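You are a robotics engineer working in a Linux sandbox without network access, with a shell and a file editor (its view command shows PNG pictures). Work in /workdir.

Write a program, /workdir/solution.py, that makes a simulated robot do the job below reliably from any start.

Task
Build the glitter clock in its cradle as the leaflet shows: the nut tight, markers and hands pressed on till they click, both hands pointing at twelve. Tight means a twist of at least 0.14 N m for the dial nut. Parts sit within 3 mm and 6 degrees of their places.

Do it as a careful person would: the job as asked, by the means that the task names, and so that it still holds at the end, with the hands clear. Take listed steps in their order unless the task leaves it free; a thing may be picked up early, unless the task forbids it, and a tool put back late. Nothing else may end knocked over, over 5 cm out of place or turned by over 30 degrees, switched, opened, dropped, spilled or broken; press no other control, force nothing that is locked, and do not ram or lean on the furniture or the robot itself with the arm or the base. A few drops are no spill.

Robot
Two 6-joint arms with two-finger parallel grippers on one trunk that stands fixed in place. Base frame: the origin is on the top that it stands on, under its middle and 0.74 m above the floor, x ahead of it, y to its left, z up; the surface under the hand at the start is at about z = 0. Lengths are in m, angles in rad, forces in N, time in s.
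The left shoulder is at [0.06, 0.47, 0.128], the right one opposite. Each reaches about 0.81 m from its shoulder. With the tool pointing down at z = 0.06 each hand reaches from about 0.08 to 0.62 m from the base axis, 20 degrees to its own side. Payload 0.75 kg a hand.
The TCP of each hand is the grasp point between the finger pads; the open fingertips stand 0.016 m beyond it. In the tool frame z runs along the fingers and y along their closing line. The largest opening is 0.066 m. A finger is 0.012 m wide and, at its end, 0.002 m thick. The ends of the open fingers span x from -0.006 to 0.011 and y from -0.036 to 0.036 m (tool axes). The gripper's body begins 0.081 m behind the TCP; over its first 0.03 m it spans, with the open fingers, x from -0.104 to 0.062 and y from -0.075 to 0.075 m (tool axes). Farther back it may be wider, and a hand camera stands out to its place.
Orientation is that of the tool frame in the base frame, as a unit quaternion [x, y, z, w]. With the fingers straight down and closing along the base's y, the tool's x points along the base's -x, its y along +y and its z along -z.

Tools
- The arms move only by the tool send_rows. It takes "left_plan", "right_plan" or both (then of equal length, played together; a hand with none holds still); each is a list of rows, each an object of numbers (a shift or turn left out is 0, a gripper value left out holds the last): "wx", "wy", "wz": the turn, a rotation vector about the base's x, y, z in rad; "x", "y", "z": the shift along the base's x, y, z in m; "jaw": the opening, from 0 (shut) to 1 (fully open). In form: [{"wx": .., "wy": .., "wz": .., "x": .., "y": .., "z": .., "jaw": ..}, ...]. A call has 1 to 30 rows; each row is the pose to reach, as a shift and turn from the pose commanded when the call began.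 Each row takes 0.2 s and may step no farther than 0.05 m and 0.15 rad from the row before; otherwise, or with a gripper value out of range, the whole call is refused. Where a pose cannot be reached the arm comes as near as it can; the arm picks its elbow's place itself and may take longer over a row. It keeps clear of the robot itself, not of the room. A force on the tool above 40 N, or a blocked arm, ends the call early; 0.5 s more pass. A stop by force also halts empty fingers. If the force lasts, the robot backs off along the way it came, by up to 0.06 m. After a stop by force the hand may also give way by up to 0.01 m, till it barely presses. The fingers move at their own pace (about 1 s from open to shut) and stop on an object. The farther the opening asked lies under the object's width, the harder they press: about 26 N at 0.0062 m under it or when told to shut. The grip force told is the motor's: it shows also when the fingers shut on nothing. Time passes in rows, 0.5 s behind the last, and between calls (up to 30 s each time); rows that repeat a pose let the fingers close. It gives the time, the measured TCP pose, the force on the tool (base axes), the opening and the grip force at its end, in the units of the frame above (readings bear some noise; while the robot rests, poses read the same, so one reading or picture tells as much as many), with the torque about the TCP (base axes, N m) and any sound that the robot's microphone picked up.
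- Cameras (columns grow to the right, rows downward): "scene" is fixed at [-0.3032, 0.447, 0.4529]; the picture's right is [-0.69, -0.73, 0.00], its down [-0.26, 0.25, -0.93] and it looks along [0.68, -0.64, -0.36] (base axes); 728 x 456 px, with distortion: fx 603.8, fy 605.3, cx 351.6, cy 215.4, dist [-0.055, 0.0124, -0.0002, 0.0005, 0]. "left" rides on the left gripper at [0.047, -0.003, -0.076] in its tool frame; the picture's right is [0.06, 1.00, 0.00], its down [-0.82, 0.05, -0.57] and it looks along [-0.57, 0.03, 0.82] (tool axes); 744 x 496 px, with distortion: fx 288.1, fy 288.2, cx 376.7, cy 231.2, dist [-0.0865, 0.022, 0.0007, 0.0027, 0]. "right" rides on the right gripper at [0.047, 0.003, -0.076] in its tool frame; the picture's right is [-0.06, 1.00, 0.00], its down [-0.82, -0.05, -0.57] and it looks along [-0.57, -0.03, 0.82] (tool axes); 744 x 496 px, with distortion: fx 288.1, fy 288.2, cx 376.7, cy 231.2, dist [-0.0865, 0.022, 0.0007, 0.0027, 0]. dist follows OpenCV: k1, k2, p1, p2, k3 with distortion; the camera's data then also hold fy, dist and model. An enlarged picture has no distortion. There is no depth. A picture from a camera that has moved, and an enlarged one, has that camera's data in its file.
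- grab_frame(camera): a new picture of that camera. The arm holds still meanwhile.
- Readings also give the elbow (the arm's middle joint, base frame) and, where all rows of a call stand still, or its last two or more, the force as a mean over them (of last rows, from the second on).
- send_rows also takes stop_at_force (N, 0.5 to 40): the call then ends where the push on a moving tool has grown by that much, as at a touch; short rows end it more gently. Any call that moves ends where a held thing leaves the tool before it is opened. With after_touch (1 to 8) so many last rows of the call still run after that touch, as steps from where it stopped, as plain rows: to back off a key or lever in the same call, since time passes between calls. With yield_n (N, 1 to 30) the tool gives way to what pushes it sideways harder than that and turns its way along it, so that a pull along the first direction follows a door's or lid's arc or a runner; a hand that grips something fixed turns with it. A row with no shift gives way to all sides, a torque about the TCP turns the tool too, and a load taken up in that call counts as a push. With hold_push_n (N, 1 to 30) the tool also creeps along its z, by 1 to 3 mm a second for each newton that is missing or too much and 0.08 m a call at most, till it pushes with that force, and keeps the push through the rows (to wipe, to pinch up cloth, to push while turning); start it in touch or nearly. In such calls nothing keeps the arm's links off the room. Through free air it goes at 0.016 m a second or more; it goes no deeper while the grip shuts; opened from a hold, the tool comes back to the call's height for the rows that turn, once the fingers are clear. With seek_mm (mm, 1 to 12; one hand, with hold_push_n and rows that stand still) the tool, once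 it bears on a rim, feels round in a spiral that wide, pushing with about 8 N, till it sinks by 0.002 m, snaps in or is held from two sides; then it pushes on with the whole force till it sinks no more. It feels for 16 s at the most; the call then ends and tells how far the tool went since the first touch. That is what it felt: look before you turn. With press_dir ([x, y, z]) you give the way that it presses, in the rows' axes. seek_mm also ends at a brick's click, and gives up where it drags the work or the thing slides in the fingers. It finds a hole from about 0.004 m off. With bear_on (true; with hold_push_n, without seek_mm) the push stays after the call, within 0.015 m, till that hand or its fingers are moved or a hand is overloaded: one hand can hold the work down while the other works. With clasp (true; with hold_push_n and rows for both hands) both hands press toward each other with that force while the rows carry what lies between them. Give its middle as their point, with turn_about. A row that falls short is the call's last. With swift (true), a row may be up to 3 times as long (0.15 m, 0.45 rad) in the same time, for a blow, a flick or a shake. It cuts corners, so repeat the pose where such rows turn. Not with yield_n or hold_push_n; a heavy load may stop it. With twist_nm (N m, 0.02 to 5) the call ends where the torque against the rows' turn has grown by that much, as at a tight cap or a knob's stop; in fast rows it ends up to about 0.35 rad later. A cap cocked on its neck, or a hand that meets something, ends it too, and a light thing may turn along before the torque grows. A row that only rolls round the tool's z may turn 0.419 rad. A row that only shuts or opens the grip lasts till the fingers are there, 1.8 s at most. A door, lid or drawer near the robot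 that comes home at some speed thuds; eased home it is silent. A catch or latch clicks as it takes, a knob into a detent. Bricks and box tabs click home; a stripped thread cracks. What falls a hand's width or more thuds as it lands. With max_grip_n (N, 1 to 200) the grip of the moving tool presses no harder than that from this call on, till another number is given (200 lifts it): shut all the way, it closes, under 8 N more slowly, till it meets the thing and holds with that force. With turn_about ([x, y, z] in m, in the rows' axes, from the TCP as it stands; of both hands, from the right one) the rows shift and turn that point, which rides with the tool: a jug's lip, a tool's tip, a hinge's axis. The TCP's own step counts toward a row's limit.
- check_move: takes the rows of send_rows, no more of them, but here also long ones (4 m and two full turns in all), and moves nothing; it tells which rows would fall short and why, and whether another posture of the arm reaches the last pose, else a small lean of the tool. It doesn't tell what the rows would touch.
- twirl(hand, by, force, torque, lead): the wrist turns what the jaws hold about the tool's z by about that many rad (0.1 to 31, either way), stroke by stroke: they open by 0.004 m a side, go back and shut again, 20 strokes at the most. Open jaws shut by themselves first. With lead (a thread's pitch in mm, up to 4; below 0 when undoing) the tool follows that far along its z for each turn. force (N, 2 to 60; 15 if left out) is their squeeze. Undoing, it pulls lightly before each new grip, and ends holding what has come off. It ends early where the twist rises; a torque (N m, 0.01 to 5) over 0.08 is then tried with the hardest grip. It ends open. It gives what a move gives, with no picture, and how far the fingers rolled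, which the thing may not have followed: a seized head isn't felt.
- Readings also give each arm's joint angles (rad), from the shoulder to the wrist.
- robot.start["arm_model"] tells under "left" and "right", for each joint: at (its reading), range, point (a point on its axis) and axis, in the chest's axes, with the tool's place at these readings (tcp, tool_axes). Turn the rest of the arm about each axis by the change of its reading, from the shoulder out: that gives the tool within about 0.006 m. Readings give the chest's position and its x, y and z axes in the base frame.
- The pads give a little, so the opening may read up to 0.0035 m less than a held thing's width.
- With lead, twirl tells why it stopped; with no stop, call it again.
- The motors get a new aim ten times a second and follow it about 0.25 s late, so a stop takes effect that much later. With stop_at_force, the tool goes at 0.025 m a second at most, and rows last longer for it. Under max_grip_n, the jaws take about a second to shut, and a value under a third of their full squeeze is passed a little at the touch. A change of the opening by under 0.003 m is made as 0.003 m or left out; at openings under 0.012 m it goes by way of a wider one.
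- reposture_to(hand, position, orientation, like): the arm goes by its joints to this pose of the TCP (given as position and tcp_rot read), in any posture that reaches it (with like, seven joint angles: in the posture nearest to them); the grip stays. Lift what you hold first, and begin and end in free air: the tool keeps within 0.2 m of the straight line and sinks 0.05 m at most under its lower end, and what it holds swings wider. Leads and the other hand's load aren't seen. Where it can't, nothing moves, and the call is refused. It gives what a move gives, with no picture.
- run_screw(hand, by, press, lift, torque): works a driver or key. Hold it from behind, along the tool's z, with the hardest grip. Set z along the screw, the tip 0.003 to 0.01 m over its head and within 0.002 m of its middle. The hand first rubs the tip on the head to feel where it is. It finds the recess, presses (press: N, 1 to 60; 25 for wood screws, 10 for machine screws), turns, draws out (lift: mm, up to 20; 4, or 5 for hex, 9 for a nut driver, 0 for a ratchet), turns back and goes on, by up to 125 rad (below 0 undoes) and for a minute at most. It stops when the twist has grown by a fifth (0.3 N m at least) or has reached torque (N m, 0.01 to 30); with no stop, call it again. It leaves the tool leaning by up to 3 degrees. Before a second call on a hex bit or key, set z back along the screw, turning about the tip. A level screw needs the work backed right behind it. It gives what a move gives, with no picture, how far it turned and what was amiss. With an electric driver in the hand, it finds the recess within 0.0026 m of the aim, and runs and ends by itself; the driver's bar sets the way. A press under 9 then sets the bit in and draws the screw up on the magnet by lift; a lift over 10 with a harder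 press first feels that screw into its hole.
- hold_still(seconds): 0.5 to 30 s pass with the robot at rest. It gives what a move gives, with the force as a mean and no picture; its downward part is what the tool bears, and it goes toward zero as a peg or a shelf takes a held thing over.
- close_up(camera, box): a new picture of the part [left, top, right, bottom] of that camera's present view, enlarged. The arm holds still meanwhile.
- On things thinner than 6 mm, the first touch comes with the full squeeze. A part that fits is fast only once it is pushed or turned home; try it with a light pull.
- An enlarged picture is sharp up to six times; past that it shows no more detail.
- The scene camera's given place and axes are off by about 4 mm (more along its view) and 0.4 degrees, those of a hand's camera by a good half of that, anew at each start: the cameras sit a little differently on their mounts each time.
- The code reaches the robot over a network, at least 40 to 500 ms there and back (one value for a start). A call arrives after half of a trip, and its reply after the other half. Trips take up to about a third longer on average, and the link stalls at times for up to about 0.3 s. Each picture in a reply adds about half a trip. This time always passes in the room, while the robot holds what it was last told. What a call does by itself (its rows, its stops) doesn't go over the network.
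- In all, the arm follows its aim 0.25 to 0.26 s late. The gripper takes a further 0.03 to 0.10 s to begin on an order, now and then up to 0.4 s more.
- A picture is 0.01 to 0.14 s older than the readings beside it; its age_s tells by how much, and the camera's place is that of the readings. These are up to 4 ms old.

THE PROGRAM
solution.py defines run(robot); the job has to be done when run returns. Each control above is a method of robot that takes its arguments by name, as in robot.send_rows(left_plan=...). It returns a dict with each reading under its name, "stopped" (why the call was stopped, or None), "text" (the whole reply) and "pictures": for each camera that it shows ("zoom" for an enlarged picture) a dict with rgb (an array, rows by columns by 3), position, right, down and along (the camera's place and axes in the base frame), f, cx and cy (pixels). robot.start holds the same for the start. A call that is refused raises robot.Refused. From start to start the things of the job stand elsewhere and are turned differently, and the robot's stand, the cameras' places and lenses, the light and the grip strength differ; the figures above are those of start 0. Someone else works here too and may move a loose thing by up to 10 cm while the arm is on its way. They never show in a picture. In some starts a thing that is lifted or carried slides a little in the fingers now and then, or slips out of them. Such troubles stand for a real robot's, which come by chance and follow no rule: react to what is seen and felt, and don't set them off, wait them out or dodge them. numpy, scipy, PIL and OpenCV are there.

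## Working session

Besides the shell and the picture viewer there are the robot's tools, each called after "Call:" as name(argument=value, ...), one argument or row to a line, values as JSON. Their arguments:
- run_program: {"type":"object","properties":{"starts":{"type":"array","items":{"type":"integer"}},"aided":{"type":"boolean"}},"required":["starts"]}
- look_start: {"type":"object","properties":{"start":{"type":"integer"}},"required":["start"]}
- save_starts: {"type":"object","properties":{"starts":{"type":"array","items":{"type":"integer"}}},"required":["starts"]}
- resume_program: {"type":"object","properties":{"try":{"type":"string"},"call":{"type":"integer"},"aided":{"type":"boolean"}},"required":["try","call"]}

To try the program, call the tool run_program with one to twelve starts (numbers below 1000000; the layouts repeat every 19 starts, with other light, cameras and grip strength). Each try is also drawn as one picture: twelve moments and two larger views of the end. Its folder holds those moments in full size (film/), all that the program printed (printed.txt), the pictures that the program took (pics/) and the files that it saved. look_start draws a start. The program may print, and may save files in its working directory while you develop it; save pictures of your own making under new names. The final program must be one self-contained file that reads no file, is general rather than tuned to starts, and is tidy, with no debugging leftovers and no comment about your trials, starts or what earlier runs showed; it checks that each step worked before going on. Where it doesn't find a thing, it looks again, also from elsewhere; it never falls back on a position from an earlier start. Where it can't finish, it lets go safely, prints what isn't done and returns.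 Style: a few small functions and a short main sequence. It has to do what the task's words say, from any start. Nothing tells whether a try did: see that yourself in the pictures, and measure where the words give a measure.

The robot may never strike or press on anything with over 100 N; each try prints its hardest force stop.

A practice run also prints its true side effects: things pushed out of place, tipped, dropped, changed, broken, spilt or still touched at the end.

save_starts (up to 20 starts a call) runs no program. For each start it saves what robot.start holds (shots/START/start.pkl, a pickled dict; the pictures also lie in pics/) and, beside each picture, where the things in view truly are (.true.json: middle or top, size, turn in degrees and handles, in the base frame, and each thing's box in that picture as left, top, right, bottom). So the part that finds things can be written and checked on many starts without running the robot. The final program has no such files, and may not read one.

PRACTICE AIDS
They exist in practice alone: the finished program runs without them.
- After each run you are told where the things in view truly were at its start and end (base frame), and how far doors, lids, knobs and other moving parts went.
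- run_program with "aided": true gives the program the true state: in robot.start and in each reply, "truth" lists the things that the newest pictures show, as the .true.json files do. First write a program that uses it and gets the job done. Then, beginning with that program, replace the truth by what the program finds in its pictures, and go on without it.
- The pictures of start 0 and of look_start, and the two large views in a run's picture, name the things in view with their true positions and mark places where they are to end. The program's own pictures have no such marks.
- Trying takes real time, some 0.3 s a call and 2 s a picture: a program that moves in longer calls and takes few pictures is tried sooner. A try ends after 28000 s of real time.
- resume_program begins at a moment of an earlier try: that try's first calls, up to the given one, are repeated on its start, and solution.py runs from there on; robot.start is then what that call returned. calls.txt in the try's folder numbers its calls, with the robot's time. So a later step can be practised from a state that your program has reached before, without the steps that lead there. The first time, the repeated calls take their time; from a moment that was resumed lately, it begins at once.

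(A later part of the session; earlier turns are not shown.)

```bash
cd /workdir/dev; wc -l src/*.py; cat src/a_geom.py src/c_arm.py
```

```text
  106 src/a_geom.py
  366 src/b_vision.py
  235 src/c_arm.py
  158 src/d_scene.py
   96 src/e_survey.py
  196 src/f_parts.py
  273 src/g_skills.py
  253 src/h_job.py
 1683 total
import copy
import itertools

import cv2
import numpy as np
from scipy.optimize import least_squares
from scipy.spatial.transform import Rotation

MM = 0.001
DEG = np.pi / 180
inv = np.linalg.inv
norm = np.linalg.norm


# ---------------------------------------------------------------- poses (4 x 4, also stacked)

def pose(position=(0, 0, 0), axes=np.eye(3)):
    position, axes = np.asarray(position, float), np.asarray(axes, float)
    result = np.zeros(np.broadcast_shapes(position.shape[:-1], axes.shape[:-2]) + (4, 4))
    result[..., :3, :3], result[..., :3, 3], result[..., 3, 3] = axes, position, 1
    return result


def spin(axis, angle):
    """The turn about coordinate axis 0, 1 or 2."""
    result = pose(np.zeros(np.shape(angle) + (3,)))
    i, j = (axis + 1) % 3, (axis + 2) % 3
    result[..., i, i] = result[..., j, j] = np.cos(angle)
    result[..., j, i], result[..., i, j] = np.sin(angle), -np.sin(angle)
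    return result


def turns(count):
    return spin(2, np.arange(count) * 2 * np.pi / count)


def from_vector(vector):
    """The pose for a shift followed by a rotation vector."""
    vector = np.array(vector, float)
    return pose(vector[..., :3], Rotation.from_rotvec(vector[..., 3:]).as_matrix())


def to_vector(frame):
    return np.concatenate([frame[..., :3, 3], Rotation.from_matrix(frame[..., :3, :3]).as_rotvec()], -1)


def moved(frame, points):
    return points @ np.swapaxes(frame[..., :3, :3], -1, -2) + frame[..., None, :3, 3]


def difference(goal, start):
    """Shift and turn from one pose to another, in the base's axes."""
    turn = goal[..., :3, :3] @ np.swapaxes(start[..., :3, :3], -1, -2)
    return to_vector(pose(goal[..., :3, 3] - start[..., :3, 3], turn))


def raised(frame, height):
    return pose((0, 0, height)) @ frame


def heading(frame):
    return np.arctan2(frame[1, 0], frame[0, 0])


def wrapped(angle):
    return (angle + np.pi) % (2 * np.pi) - np.pi


def downward(yaw, pitch=0.0):
    """The tool pointing down with its camera behind it, seen along yaw; pitch swings the fingers ahead."""
    return spin(2, yaw) @ spin(1, np.pi - np.asarray(pitch))


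# ---------------------------------------------------------------- kinematics

# The program's tool frame lies between the fingertips: TIP is its place in the frame of the TCP.
UPPER_ARM, FOREARM, TIP = np.array([0.05955, 0, 0.3]), 0.3, np.array([0.0028, 0, 0.016])
HAND = TIP + (0, 0, 0.1997)
LINKS = [(2, pose()), (1, pose(UPPER_ARM)), (1, pose((FOREARM, 0, 0))), (0, pose()), (1, pose()),
         (0, spin(1, np.pi / 2) @ pose(HAND))]
JOINT_LOW = np.array([-2.0, -1.2, -1.1, -1.9, 0.2, -2.9])
JOINT_HIGH = np.array([2.0, 1.17, 1.45, 1.9, 2.1, 2.9])


def link_frames(joints, shoulder):
    """The frame at the end of each link; the last one is the tool's."""
    frames = [pose(shoulder)]
    for index, (axis, link) in enumerate(LINKS):
        frames.append(frames[-1] @ spin(axis, joints[..., index]) @ link)
    return frames[1:]


def solve_joints(tool, shoulder, stretch=0.9999):
    """Elbow-up joint angles for a tool pose; out of reach, those of the arm stretched toward it."""
    wrist = tool[..., :3, 3] - tool[..., :3, :3] @ HAND - shoulder
    upper, bend, span = norm(UPPER_ARM), np.arctan2(UPPER_ARM[0], UPPER_ARM[2]), norm(wrist, axis=-1)
    chord = np.clip(span, 0.05, stretch * (upper + FOREARM))
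    at_shoulder = np.arccos((upper ** 2 + chord ** 2 - FOREARM ** 2) / (2 * upper * chord))
    at_elbow = np.arccos((upper ** 2 + FOREARM ** 2 - chord ** 2) / (2 * upper * FOREARM))
    waist = np.arctan2(wrist[..., 1], wrist[..., 0])
    lean = np.arccos(wrist[..., 2] / span) - at_shoulder - bend
    elbow = np.pi / 2 - at_elbow + bend
    rest = spin(1, -lean - elbow) @ spin(2, -waist) @ tool @ spin(1, -np.pi / 2)
    return np.stack([waist, lean, elbow, np.arctan2(rest[..., 1, 0], -rest[..., 2, 0]),
                     np.arccos(np.clip(rest[..., 0, 0], -1, 1)),
                     np.arctan2(rest[..., 0, 1], rest[..., 0, 2])], -1)
from b_vision import *  # DEV


# ---------------------------------------------------------------- the arm

class Trouble(Exception):
    """A step did not work out as it should."""


FULL_OPENING, SAFE_HEIGHT = 0.066, 0.065
ROW_KEYS = ("x", "y", "z", "wx", "wy", "wz")
HOME = np.array([0, 0.05, -0.1, 0, 1.62, 0])
# What the readings miss: the shoulder's place and lean, joint zeros, sag under gravity, the camera's mount.
ERROR_SPREAD = np.repeat([0.008, 0.005, 0.04, 0.015, 0.004, 0.005], [3, 2, 6, 4, 3, 3])
FRICTION, FRICTION_PER_REACH = np.array([1.5, 2, 4, 2.5, 3.5, 1]) / 1000, np.array([0, 35, 8, 0, 0, 0]) / 1000
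# How far each joint's aim must lead, per N m at the shoulder, for a push straight down.
GIVE = np.array([0, 1, 0.37, 0, 0, 0]) / 215
# Cuts through a finger, in mm: z, least and greatest x, its inner and outer side beyond half the opening.
FINGER = [(0, -5.5, 5.5, 0, 2), (-5, -7.5, 6.6, 0.5, 4), (-10, -9.4, 7.7, 1, 6.3), (-16, -11.7, 9, 1.5, 9),
          (-26, -15.5, 11, 2.6, 13.3), (-36, -19.5, 13, 3.8, 17.5), (-52, -26, 16.5, 5.5, 24.5), (-72, -32, 25, 7.5, 28)]
BODY = MM * np.array([(x, y, -93) for x in (-27, 21) for y in range(-78, 79, 26)]
                     + [(x, y, -111) for x in (-112, -85, -58) for y in (-28, 0, 28)]
                     + [(x, y, z) for x, z in ((47, -76), (64, -89)) for y in (-14, 14)]
                     + [(x, y, z) for x in (-40, 35) for y in (-40, 40) for z in (-145, -215)])


def finger_points(opening, side, margin=0.0):
    return np.array([(x * MM + np.sign(x) * margin, side * (opening / 2 + y), z * MM + margin)
                     for z, low, high, inner, outer in FINGER for x in (low, 0, high)
                     for y in (inner * MM - margin, outer * MM + margin)])


class Arm:
    """One arm. Poses given to it and by it are true ones; it turns them into readings with its error model."""

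    def __init__(self, robot, side, scene):
        self.robot, self.side, self.scene = robot, side, scene
        self.shoulder = np.array([0.06, 0.47 if side == "left" else -0.47, 0.128])
        self.errors, self.tint, self.calibrated, self.rounds = np.zeros(21), np.ones(3), False, 0
        self.partner, self.load, self.hold, self.snapped = None, None, None, False
        self.note(robot.start)
        self.aimed = self.joints
        self.mount = inv(self.reading) @ camera_pose(robot.start["pictures"][side])

    def note(self, reply):
        """Take over the readings of a reply; tells why the call was stopped, if it was."""
        side = self.side
        axes = Rotation.from_quat(reply[side + "_tcp_rot"]).as_matrix()
        self.reading = pose(reply[side + "_position"], axes) @ pose(TIP)
        self.joints, self.width = solve_joints(self.reading, self.shoulder), reply[side + "_width"]
        self.force, self.reply = np.array(reply[side + "_ft_force"]), reply
        self.snapped |= "snap" in reply.get("text", "")
        if self.load:
            self.load.pose = self.tool @ self.hold
        return reply.get("stopped")

    def true_tool(self, joints, errors=None):
        errors = self.errors if errors is None else errors
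        frames, angles = link_frames(joints, self.shoulder), joints + errors[5:11]
        for index in range(1, 5):
            lever = frames[-1][..., :3, 3] - frames[index - 1][..., :3, 3]
            angles[..., index] += errors[10 + index] * np.cross(frames[index][..., :3, LINKS[index][0]], lever)[..., 2]
        return pose(self.shoulder) @ from_vector([*errors[:5], 0]) @ link_frames(angles, np.zeros(3))[-1]

    def true_camera(self, joints, errors=None):
        errors = self.errors if errors is None else errors
        return self.true_tool(joints, errors) @ self.mount @ from_vector(errors[15:])

    @property
    def tool(self):
        return self.true_tool(self.joints)

    def joints_for(self, tool):
        joints = wanted = solve_joints(tool, self.shoulder, 0.997)
        for _ in range(3):
            joints = joints + wrapped(wanted - solve_joints(self.true_tool(joints), self.shoulder))
        return joints

    def bearing(self, point):
        return np.arctan2(point[1] - self.shoulder[1], point[0] - self.shoulder[0])

    def points(self, joints, opening):
        """Points all over the gripper and what it holds, in these postures."""
        load = [moved(self.hold, solid[::1 + len(solid) // 40]) for solid in self.load.shape.bulk] if self.load else []
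        return moved(self.true_tool(joints), np.vstack([finger_points(opening, -1), finger_points(opening, 1), BODY, *load]))

    def gap(self, joints, opening, ignore=()):
        """How clear of everything the gripper, its load and the arm are in these postures."""
        elbow = (link_frames(joints, self.shoulder)[1] @ pose((-UPPER_ARM[0], 0, 0)))[..., None, :3, 3]
        return np.minimum(self.scene.gap(self.points(joints, opening), (*ignore, self.load)), self.scene.room_gap(elbow) - 0.06)

    def awkwardness(self, tools, opening, ignore=(), least=0.0005, ample=0.008):
        """How strained or cramped each of these tool poses is; infinite where it cannot be taken."""
        joints, total = self.joints_for(tools), np.full(tools.shape[:-2], np.inf)
        valid = ((joints > JOINT_LOW) & (joints < JOINT_HIGH)).all(-1)
        valid &= solve_joints(tools, self.shoulder)[..., 2] > JOINT_LOW[2]
        if valid.any():
            gaps = self.gap(joints[valid], opening, ignore)
            strain = (np.maximum(np.abs(joints[valid] - HOME) - (9, 0.8, 0.8, 0.6, 0.7, 1.6), 0) ** 2).sum(1)
            total[valid] = np.where(gaps < least, np.inf, strain + 4 * ramp(gaps, ample, least) ** 2)
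        return total

    def in_steps(self, start, goal, step):
        """Postures from one to another, so close together that the tool moves no more than a step between them."""
        tools = link_frames(np.linspace(start, goal, 11), self.shoulder)[-1]
        moves = difference(tools[1:], tools[:-1])
        count = max(norm(moves[:, :3], axis=1).max() / step, norm(moves[:, 3:], axis=1).max() / min(0.14, 4 * step))
        return np.linspace(start, goal, int(10 * count) + 2)[1:]

    def send(self, aims, opening=None, **options):
        """Change the joints' aims as these do from their first; tells why the arm was stopped, if it was."""
        aims = np.array(aims) - aims[0] + self.aimed
        path = link_frames(aims, self.shoulder)[-1] @ pose(-TIP)
        for first in range(0, len(path) - 1, 22):
            rows = [dict(zip(ROW_KEYS, step)) for step in difference(path[first + 1:first + 23], path[first]).tolist()]
            if opening is not None:
                rows[0]["jaw"] = float(np.clip(opening / FULL_OPENING, 0, 1))
            stopped = self.note(self.robot.send_rows(**{self.side + "_plan": rows}, **options))
            if stopped:
                self.aimed = self.joints
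                return stopped
        self.aimed = aims[-1]

    def anchor(self):
        """Command the present pose outright, so that the joints' aims are known exactly."""
        self.aimed, tcp = self.joints, self.reading @ pose(-TIP)
        self.note(self.robot.reposture_to(hand=self.side, position=tcp[:3, 3].tolist(), like=self.reply[self.side + "_joint angles"],
                                          orientation=Rotation.from_matrix(tcp[:3, :3]).as_quat().tolist()))

    def roll(self, angle, step=0.38, **options):
        """Turn the last joint alone."""
        angles = np.r_[np.linspace(0, angle, int(abs(angle) / step) + 2), angle]
        return self.send(np.outer(angles, np.eye(6)[5]), **options)

    def play(self, postures, rest, opening=None, **options):
        """Send the arm through these postures, leading each joint by the angle that its friction swallows."""
        reach = norm(link_frames(postures[-1], np.zeros(3))[-1][:2, 3])
        friction, lead, aims = FRICTION + reach * FRICTION_PER_REACH, np.zeros(6), [self.joints]
        for before, after in zip([self.joints, *postures], postures):
            lead = np.clip(lead + 20 * (after - before), -friction, friction)
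            aims.extend(self.in_steps(aims[-1], after + lead, 0.046))
        return self.send(aims + aims[-1:] * rest + [postures[-1]], opening, **options)

    def travel(self, tool, opening=None, step=0.035, margin=0.015):
        """Go to a pose through free air, rising toward the home posture on the way if that is needed."""
        ends, wide = np.array([self.joints, self.joints_for(tool)]), max(self.width, opening or 0)
        for blend in (0, 0.1, 0.2, 0.35, 0.6, 1):
            corners = [ends[0], *(ends + blend * (HOME - ends) * (0, 1, 1, 1, 1, 0)), ends[1]]
            probes = np.vstack([self.in_steps(a, b, 0.008) for a, b in zip([ends[0], *corners], corners)])
            gaps, heights = self.gap(probes, wide), self.points(probes, wide)[..., 2].min(1)
            away = norm(self.true_tool(probes)[:, None, :2, 3] - self.true_tool(ends)[:, :2, 3], axis=2)
            if ((gaps > np.minimum((gaps[[0, -1]] - MM + away / 6).min(1), margin))
                    & (heights > np.minimum((heights[[0, -1]] - 5 * MM + away / 2).min(1), SAFE_HEIGHT))).all():
                break
        legs = [self.in_steps(a, b, step) for a, b in zip(corners, corners[1:]) if norm(a - b) > 0]
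        stopped = self.play(np.vstack(legs or [ends[1]]), 3, opening)
        if stopped:
            raise Trouble(f"the {self.side} arm was stopped on its way: {stopped}")

    def glide(self, tool, step=0.01, rest=4, opening=None, **options):
        """Go straight to a near pose; tells why the arm was stopped, if it was."""
        start = self.tool
        move = to_vector(inv(start) @ tool)
        count = int(max(norm(move[:3]) / step, norm(move[3:]) / min(0.13, 10 * step))) + 1
        joints = self.joints_for(start @ from_vector(np.linspace(0, 1, count + 1)[1:, None] * move))
        return self.play(joints, rest, opening, **options)

    def settle(self, tool, tolerance=0.7 * MM, tries=5):
        """Creep up to a pose until the soft joints have really got there."""
        for _ in range(tries):
            miss = difference(tool, self.tool)
            log("   settle", np.round(miss * 1e3, 1))  # DEV
            if norm(miss[:2]) < tolerance and abs(miss[2]) < 3 * tolerance and norm(miss[3:]) < 1.5 * DEG:
                return
            if self.glide(tool):
                raise Trouble("the hand met something")

    def feel(self, tools):
        """Go through poses that something may keep the hand from, and stop pressing on it afterwards."""
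        joints = self.joints_for(tools)
        if self.play(joints, 3):
            raise Trouble("the hand met something")
        self.send([joints[-1], self.joints])

    def lower(self, tool):
        """Come gently down to a pose; tells how far above it the hand has stayed."""
        height = (self.tool - tool)[2, 3] - 2 * MM
        self.feel(pose([(0, 0, z) for z in np.linspace(height, -MM, int(abs(height) / (3 * MM)) + 2)]) @ tool)
        log("   lower", np.round(difference(self.tool, tool) * 1e3, 1), self.force)  # DEV
        return (self.tool - tool)[2, 3]

    def push(self, *forces):
        """Add these forces, one after the other, to a push straight down: the soft joints aim past the touch."""
        return self.send(np.outer([0, *forces], norm(self.reading[:2, 3] - self.shoulder[:2]) * GIVE))

    def press(self, force):
        self.push(*force * np.array([0.3, 0.55, 0.75, 0.9, 1, 1, 1, 1, 0.6, 0.3, 0, 0, 0]))

    def grip(self, opening, **options):
        self.play(self.joints[None], 5, opening, **options)

    def develop(self, data):
        """The picture for a camera's data, with the camera where it truly was."""
        joints = solve_joints(camera_pose(data) @ inv(self.mount), self.shoulder)
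        fingers = [moved(self.true_tool(joints), finger_points(data["opening"], side, MM)) for side in (-1, 1)]
        picture = Picture(data, self.true_camera(joints), self.tint, fingers)
        picture.data, picture.joints = data, joints
        return picture

    def picture(self, target=None, radius=None, of_load=False):
        """A wide picture, or an enlarged one of what lies within a radius round the target."""
        if target is None:
            data = self.robot.grab_frame(camera=self.side)["pictures"][self.side]
        else:
            lens = Picture(self.robot.start["pictures"][self.side], self.true_camera(self.joints))
            middle, half = np.clip(lens.project(target), 40, lens.size - 40), radius * lens.pixels_per_metre(target)
            corners = np.clip(middle + np.outer((-1, 1), (1.2, 1)) * max(half, 41), 0, lens.size - 1)
            data = self.robot.close_up(camera=self.side, box=corners.astype(int).ravel().tolist())["pictures"]["zoom"]
        log_picture(self, data)  # DEV
        picture = self.develop({**data, "opening": self.width})
        if self.load and not of_load:
            picture.hide(self.load.solids(MM if radius else 5 * MM))
        return picture

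    def view(self, target, distance, yaws, slants, drops, costs=0.0, least=0.02):
        """The best tool pose that shows the target from this distance, or None.

        The line of sight has a yaw and a slant from the vertical; `drop` puts it below the picture's middle.
        """
        yaws, slants, drops, costs = (grid.ravel() for grid in np.broadcast_arrays(yaws, slants, drops, costs))
        sight = 35 * DEG + drops
        behind = np.c_[np.sin(sight), 0 * sight, -np.cos(sight)] * distance - self.mount[:3, 3]
        tools = pose(target) @ downward(self.bearing(target) + yaws, slants - sight) @ pose(behind)
        costs = costs + self.awkwardness(tools, FULL_OPENING, least=least, ample=least + 0.02)
        return tools[costs.argmin()] if np.isfinite(costs.min()) else None
```

```bash
cd /workdir/dev; cat src/d_scene.py; cat h.py x2.py; cat /tmp/c1.py /tmp/c3.py
```

```text
from c_arm import *  # DEV


# ---------------------------------------------------------------- what stands on the table

class Thing:
    """Something in the scene: `sure` once it was seen from close by, `fitted` once it is part of the clock."""

    def __init__(self, shape, frame, seen_from=None):
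        self.shape, self.pose, self.seen_from = shape, frame, seen_from
        self.sure, self.fitted, self.setbacks = False, False, 0

    @property
    def place(self):
        return self.pose[:3, 3]

    @property
    def middle(self):
        return (self.pose @ pose(self.shape.middle))[:3, 3]

    def solids(self, margin=0.0):
        return [moved(self.pose, solid + margin * np.sign(solid - solid.mean(0))) for solid in self.shape.bulk]


TRUNK = Shape("trunk", black, [lathe((55, 0), (55, 110)), lathe((35, 0), (35, 700))])
ARM_BASE = Shape("arm base", black, [lathe((105, 0), (105, 25)), lathe((70, 0), (70, 150))])
STAND = Shape("stand", brown, [lathe((45, 0), (45, 45))])
BIG = [TRAY, CRADLE, MOVEMENT, DIAL]
MAP_STEP, MAP_CORNER, MAP_SIZE = 0.005, np.array([-0.3, -0.9]), (240, 340)
GROUND = np.stack([*np.meshgrid(*[MAP_CORNER[i] + MAP_STEP * np.arange(MAP_SIZE[i]) for i in (0, 1)], indexing="ij"),
                   np.zeros(MAP_SIZE)], -1)


def distance_map(blocked):
    return cv2.distanceTransform((~blocked).astype(np.uint8), cv2.DIST_L2, 5) * MAP_STEP


def look_up(ground_map, points):
    cells = np.clip(np.round((points[..., :2] - MAP_CORNER) / MAP_STEP), 0, np.array(MAP_SIZE) - 1).astype(int)
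    return ground_map[cells[..., 0], cells[..., 1]]


def tidied(mask, holes, specks):
    closed = cv2.morphologyEx(mask.astype(np.uint8), cv2.MORPH_CLOSE, np.ones((holes, holes)))
    return cv2.morphologyEx(closed, cv2.MORPH_OPEN, np.ones((specks, specks))) > 0


class Scene:
    """The known things, and maps of the distance to the walls and leaflet and to cloth on the table."""

    def __init__(self):
        self.stand = Thing(STAND, pose((0, 0, -1)))
        self.fixed = [self.stand, Thing(TRUNK, pose())] + [Thing(ARM_BASE, pose((0.06, y, 0))) for y in (-0.47, 0.47)]
        self.things = []
        self.room = self.cloth = np.ones(MAP_SIZE)

    def the(self, shape):
        return next((thing for thing in self.things if thing.shape is shape), None)

    def loose(self):
        return [thing for thing in self.things if thing.shape not in BIG and not thing.fitted]

    def move(self, thing, frame):
        """Note a thing's new pose; the parts of the clock move together."""
        change = frame @ inv(thing.pose)
        for other in self.things:
            if other is thing or other.fitted and thing.fitted:
                other.pose = change @ other.pose

    def level(self, place):
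        """The height of what a small thing rests on at this place."""
        for shape, top in ((DIAL, FACE), (TRAY, 5 * MM)):
            thing = self.the(shape)
            if thing and shape.distance(moved(inv(thing.pose), np.array([[*place[:2], thing.place[2]]])))[0] < 0:
                return thing.place[2] + top
        return 0.0

    def room_gap(self, points):
        leaning = points - points[..., 2:] * (0.3, 0, 0)
        return look_up(self.room, leaning).min(-1)

    def gap(self, points, ignore=()):
        """The least distance from each set of points to anything."""
        gaps = np.minimum(points[..., 2], outside(look_up(self.cloth, points) - MAP_STEP, points[..., 2] - 0.045))
        gaps = np.minimum(gaps.min(-1), self.room_gap(points) - MAP_STEP)
        low, high = points.reshape(-1, 3).min(0), points.reshape(-1, 3).max(0)
        for thing in self.fixed + self.things:
            extent = (thing.shape.radius + 0.05,) * 2 + (0.1,)
            if thing not in ignore and (thing.place > low - extent).all() and (thing.place < high + extent).all():
                gaps = np.minimum(gaps, thing.shape.distance(moved(inv(thing.pose), points)).min(-1))
        return gaps

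    def chart(self, pictures, dial):
        """Make the maps from wide pictures: the walls and the leaflet are paler than the table."""
        total, weight, cloth = np.zeros((3, *MAP_SIZE))
        for picture in map(copy.copy, pictures):
            picture.hide(dial.solids(0.015))
            pixels = picture.project(GROUND)
            shown = picture.shows(pixels) & ((GROUND - picture.camera[:3, 3]) @ picture.camera[:3, 2] > 0.1)
            colours = picture.sample(pixels)
            share = shown * picture.likeness(plain, colours)
            total, weight = total + share * picture.likeness(paleness, colours), weight + share
            cloth += shown * (picture.likeness(navy, colours) - 2 * share)
        sums = [cv2.GaussianBlur(layer, (0, 0), 1) + 1e-4 * cv2.GaussianBlur(layer, (0, 0), 12) for layer in (total, weight)]
        shade = sums[0] / (sums[1] + 1e-12)
        x, y = GROUND[..., 0], GROUND[..., 1]
        table = np.median(shade[(abs(x - 0.35) < 0.1) & (abs(y + 0.25) < 0.3)])
        tall = tidied((shade > table + 0.055) & ((x > 0.35) & (y < 0.1) | (x > 0.6) | (x > 0.25) & (y < -0.55)), 3, 13)
        tall = np.logical_or.accumulate(tall | tall[int((0.3 - MAP_CORNER[0]) / MAP_STEP)])
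        self.room = distance_map(tall) - distance_map(~tall)
        self.cloth = distance_map(tidied(tidied((cloth > 0.3) & (x > 0.1) & (y > 0), 1, 5), 25, 1))


# ---------------------------------------------------------------- recognising the large things

def best_fit(pictures, shape, guesses, slack, reaches, count=160):
    return max((Fit(pictures, shape, guess, slack, reaches, count) for guess in guesses), key=lambda fit: fit.match)


def twelve_direction(picture, middle):
    """The dial's yaw from its colours: it is blue at nine and red at three."""
    points = middle + MM * np.array([(x, y, 0) for x in range(-55, 56, 5) for y in range(-55, 56, 5)
                                     if np.hypot(x, y) < 55])
    pixels = picture.project(points)
    redness = picture.likeness(lambda red, blue, light: red - blue / 2, picture.sample(pixels[None]))[0]
    shown = picture.shows(pixels)
    slope = np.linalg.lstsq(np.c_[points[:, :2], np.ones(len(points))][shown], redness[shown], rcond=None)[0]
    return np.arctan2(slope[1], slope[0])


def wall_contrast(picture, frame):
    """How much brighter the wall round the cradle's pocket and notch is than the shade on its two sides."""
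    x, y = np.meshgrid(np.arange(-45, 46), np.arange(-45, 52))
    block, pocket, notch = (np.maximum(abs(x) - width / 2, abs(y - middle) - length / 2)
                            for width, length, middle in ((73, 83, 5), (57.5, 57.5, 0), (19, 40, 19)))
    beside = np.maximum(block, -np.minimum(pocket, notch))
    light = np.log(picture.sample(picture.project(moved(frame, MM * np.dstack([x, y, 35 + 0 * x]))))[..., 0] + 10)
    return light[abs(beside + 2) < 1.5].mean() - light[abs(beside - 1.5) < 1.1].mean()


def spot(picture, shape, level):
    """Fits for all that looks like this large thing in a picture, standing at this level."""
    sides = shape.size[:2]
    top = level + shape.solids[0][:, 2].max()
    for blob in blobs(picture, shape.material, top, 0.6 * sides.min(), 9):
        if blob.width < 0.75 * sides.min() or blob.length > 1.25 * sides.max() + 0.025:
            continue
        if shape is DIAL:
            blob.middle = cv2.minEnclosingCircle(blob.edge / np.float32(MM))[0] * np.array(MM)
            yaws = twelve_direction(picture, np.array([*blob.middle, top])) + np.array([0, -12, 12]) * DEG
        else:
            yaws = blob.direction + np.arange(1, 5, 2 if shape is TRAY else 1) * np.pi / 2
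        yield best_fit([picture], shape, [pose((*blob.middle, level)) @ spin(2, yaw) for yaw in yaws],
                       (15, 15, 10, 4, 4, 15), (12, 6, 3), 240)


def levelled(frame, level):
    return pose((*frame[:2, 3], level)) @ spin(2, heading(frame))
"""dev harness: logging, call counting, checkpoints"""
import os; os.environ["OMP_NUM_THREADS"]=os.environ["OPENBLAS_NUM_THREADS"]="1"
import sys,builtins,pickle,copyreg,glob,os,time
sys.path.insert(0,'/workdir/dev/src')
import numpy as np
np.set_printoptions(precision=4,suppress=True,linewidth=170)
_f=[None]
def log(*a):
    if _f[0] is None: _f[0]=open('log.txt','a')
    print(*a,file=_f[0],flush=True)
builtins.log=log
import b_vision
def _shape(name):
    for m in list(sys.modules.values()):
        if getattr(m,'__file__',None) and '/dev/src/' in m.__file__:
            for v in list(vars(m).values())+b_vision.LYING:
                if isinstance(v,b_vision.Shape) and v.name==name: return v
    raise KeyError(name)
def _new(d):
    s=b_vision.Shape.__new__(b_vision.Shape); s.__dict__.update(d); s.kind=s; return s
copyreg.pickle(b_vision.Shape,lambda s:(_new,({k:v for k,v in vars(s).items() if k!='kind'},)) if s.name=='unknown' else (_shape,(s.name,)))
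def _robot(): return CUR[0]
CUR=[None]; LIMIT=[2200,3000]
class Counted:
    def __init__(s,r): s.r=r; s.start=r.start; s.Refused=r.Refused; s.n=0; s.t=r.start['t']; s.truth={}; s.last=r.start; CUR[0]=s; s.t0=time.time(); s.k=0
    def __reduce__(s): return (_robot,())
    def __getattr__(s,name):
        def f(**k):
            s.k+=1
            if s.k>LIMIT[0] or time.time()-s.t0>LIMIT[1]: log('WATCHDOG',s.k,time.time()-s.t0); raise SystemExit
            out=getattr(s.r,name)(**k); s.n+=1
            if out.get('truth'): s.truth=out['truth']
            if 't' in out and 'right_position' in out: s.t=out['t']; s.last=out
            if out.get('stopped') or 'sound' in out.get('text','') or 'hear' in out.get('text',''): log(f'  [{s.n} {name}]',out.get('stopped'),[l for l in out['text'].split('\n') if 'sound' in l or 'hear' in l])
            return out
        return f
def checkpoint(robot,name,state):
    r=robot.hold_still(seconds=0.5); key=np.r_[r['t']/100,r['right_position'],r['left_position']]
    fn=f"/workdir/dev/cp/{os.path.basename(os.getcwd())}_{name}"
    np.save(fn+'.npy',key); pickle.dump((name,robot.n,robot.start,b_vision.DIAL.pattern,state),open(fn+'.pkl','wb'))
    log('CHECKPOINT',name,'call',robot.n,'t',r['t'])
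def restore(robot):
    r=robot.start; key=np.r_[r['t']/100,r['right_position'],r['left_position']]
    fn=min(glob.glob('/workdir/dev/cp/*.npy'),key=lambda f:np.abs(np.load(f)-key).sum()); 
    name,robot.n,robot.start,b_vision.DIAL.pattern,state=pickle.load(open(fn[:-4]+'.pkl','rb'))
    log('RESTORED',fn,np.abs(np.load(fn)-key).sum()); return name,state,r
_k=[0]
def log_picture(arm,data):
    _k[0]+=1; log(f'  pic {_k[0]} call {arm.robot.n} t {arm.robot.t}')
    with open('meta.pkl','ab') as f: pickle.dump(dict(k=_k[0],side=arm.side,opening=arm.width,errors=arm.errors,tint=arm.tint,mount=arm.mount,data={k:v for k,v in data.items() if k!='rgb'},truth=arm.robot.truth,things=[(t.shape.name,t.pose) for t in arm.scene.things],pattern=b_vision.DIAL.pattern if _k[0]%50==1 else None),f)
builtins.log_picture=log_picture

def log_move(arm,start,postures,lead):
    with open('moves.pkl','ab') as f: pickle.dump(dict(side=arm.side,start=start,postures=postures,lead=lead,end=arm.joints,load=arm.load and arm.load.name,n=arm.robot.n),f)
builtins.log_move=log_move
"""dev main: the job with a checkpoint after each step; resumes from the checkpoint it is started at"""
import sys; sys.path.insert(0,'/workdir/dev')
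from h import *
import h_job
from h_job import *
del log
import builtins,traceback
_l=builtins.log
def quiet(*tags): builtins.log=lambda *a: None if str(a[0]).strip().startswith(tags) else _l(*a)
np.set_printoptions(linewidth=200,formatter={'float':lambda v:f'{v:5.1f}'})
def T(robot,names=('adle',' nut','dial','ment')):
    robot.grab_frame(camera='right'); log('      TRUTH',[(x['name'][-6:],x['centre'],x['yaw'],x['tilt']) for x in robot.truth if x['name'][-4:] in names])
def begin(robot):
    robot=Counted(robot)
    if robot.start['t']>1:
        name,st,r=restore(robot); R,L=st['R'],st['L']
        for a in(L,R):
            for k,v in dict(aimed=a.joints,snapped=False,rounds=0).items(): a.__dict__.setdefault(k,v)
            a.note(r)
        for t in R.scene.things: t.__dict__.setdefault('setbacks',0)
        R.scene.__dict__.setdefault('stand',R.scene.fixed[-1])
    else:
        scene=Scene(); R,L=Arm(robot,'right',scene),Arm(robot,'left',scene); st=dict(R=R,L=L,done=0)
    R.partner,L.partner=L,R
    return robot,st,R,L
def go(robot,st,R,steps=None):
    for i in steps or range(st['done'],len(STEPS)):
        t0=time.process_time()
        try: ok=attempt(R,*STEPS[i])
        except Exception: log(traceback.format_exc()); raise
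        log('  cpu',round(time.process_time()-t0,1))
        if not ok: log('FAILED',STEPS[i][0]); return
        st['done']=i+1; checkpoint(robot,f's{i:02d}',st)
    park(R); log('FINISHED',robot.t,robot.n)
import sys; sys.path.insert(0,'/workdir/dev')
from o import *
import re,collections
np.set_printoptions(precision=3,suppress=True,linewidth=200,formatter=None)
D=pickle.load(open('/workdir/dev/clear.pkl','rb')); sh=np.array([.06,-.47,.128])
why=collections.Counter(); free=[]; hit=[]; last=[]
for i,(js,t) in enumerate(D):
    m=re.search(r'\(row (\d+): ([^;]*);',t)
    if not m: free+=list(js[8::3]); why['ok']+=1; continue
    k=int(m[1])-1; why[m[2],i%3==2,k>6]+=1
    if 'body' in m[2] and k>6: free+=list(js[6:k][::-1][:7:2]); hit.append(js[k]); last.append(js[k-1])
free,hit,last=map(np.array,(free,hit,last))
def pts(j): return moved(link_frames(j,sh)[-1],np.vstack([finger_points(.066,-1),finger_points(.066,1),BODY]))
if __name__=='__main__':
    print(why)
    P=pts(free).reshape(-1,3); a=[np.full((640,500,3),255,np.uint8) for _ in range(3)]
    def plot(im,x,y,c,r=0,oy=0):
        for u,v in zip((x*2000).astype(int),(630-oy-y*2000).astype(int)):
            if 0<=u<500 and 0<=v<640:
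                if r: cv2.circle(im,(int(u),int(v)),r,c,-1)
                else: im[v,u]=c
    for im in a: im[:,::40]=(255,200,200); im[630::-40]=(255,200,200)
    r=norm(P[:,:2]-sh[:2],axis=1); s=r<.2; plot(a[0],r[s],P[s,2],(0,0,0))
    r2=norm(P[:,:2],axis=1); s=r2<.16; plot(a[1],r2[s],P[s,2],(0,0,0))
    s=(r<.2)&(P[:,2]<.04); plot(a[2],*(P[s,:2]-sh[:2]+(0.04,0.06)).T,(0,0,0))
    sc=Scene(); H=pts(hit); g=np.array([t.shape.distance(moved(inv(t.pose),H)) for t in sc.fixed[1:3]]); 
    for w,ax in((0,a[1]),(1,a[0])):
        s=g.min(2).argmin(0)==w; q=H[s][np.arange(s.sum()),g[w][s].argmin(1)]; plot(ax,norm(q[:,:2]-sh[:2]*w,axis=1),q[:,2],(0,0,255),2); print(w,np.percentile(g[w][s].min(1),[0,5,25,50,75,95,100]))
    cv2.imwrite('/tmp/m1.png',np.hstack(a))
import sys; sys.path.insert(0,'/tmp')
from c1 import *
from scipy.optimize import minimize,differential_evolution
near=lambda j: norm(link_frames(j,sh)[-1][:,:2,3]-sh[:2],axis=1)<.3
hit_,free_=hit[near(hit)],free[near(free)]; mid=((hit+last)/2)[near(hit)]
allp=np.vstack([finger_points(.066,-1),finger_points(.066,1),BODY])
P=lambda J: moved(link_frames(J,sh)[-1],allp)-sh*(1,1,0)
Pm,Pf=P(mid),P(free_)
d=ARM_BASE.distance(Pm).min(1); b=np.arctan2(*link_frames(mid,np.zeros(3))[-1][:,1::-1,3].T)/DEG
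for lo in range(-10,100,10): s=(b>=lo)&(b<lo+10); print(lo,s.sum(),np.percentile(d[s],[10,50,90]).round(3))
# gripper as a box, base as a capsule/cylinder/box
def model(x,J):
    T=link_frames(J,sh)[-1]; a=np.linspace(0,1,9); g=np.array([(u,v,w) for u in(x[0],x[1]) for v in np.linspace(-x[2],x[2],7) for w in np.linspace(x[3],x[4],6)])
    p=moved(T,g)-sh*(1,1,0); return p
def dist(p,x):
    q=np.abs(p[...,:2])-(x[0],x[1]); beside=norm(np.maximum(q,0),axis=-1)+np.minimum(q.max(-1),0)
    return np.hypot(np.maximum(beside,0),np.maximum(p[...,2]-x[2],0))-x[3]
def loss(x):
    m=dist(Pm,x).min(1); return np.abs(m).mean()
r=minimize(loss,[.02,.02,.08,.09],method='Nelder-Mead'); print(r.x,r.fun); print(np.percentile(dist(Pm,r.x).min(1),[0,5,25,50,75,95,100]),(dist(Pf,r.x).min(1)<0).mean())
def loss2(x):
    m=dist(model(x[4:],mid),x).min(1); return np.abs(m).mean()
r=minimize(loss2,[.02,.02,.08,.08,-.02,.02,.06,-.11,-.02],method='Powell'); print(r.x,r.fun); print(np.percentile(dist(model(r.x[4:],mid),r.x).min(1),[0,5,25,50,75,95,100]),(dist(model(r.x[4:],free_),r.x).min(1)<0).mean())
```

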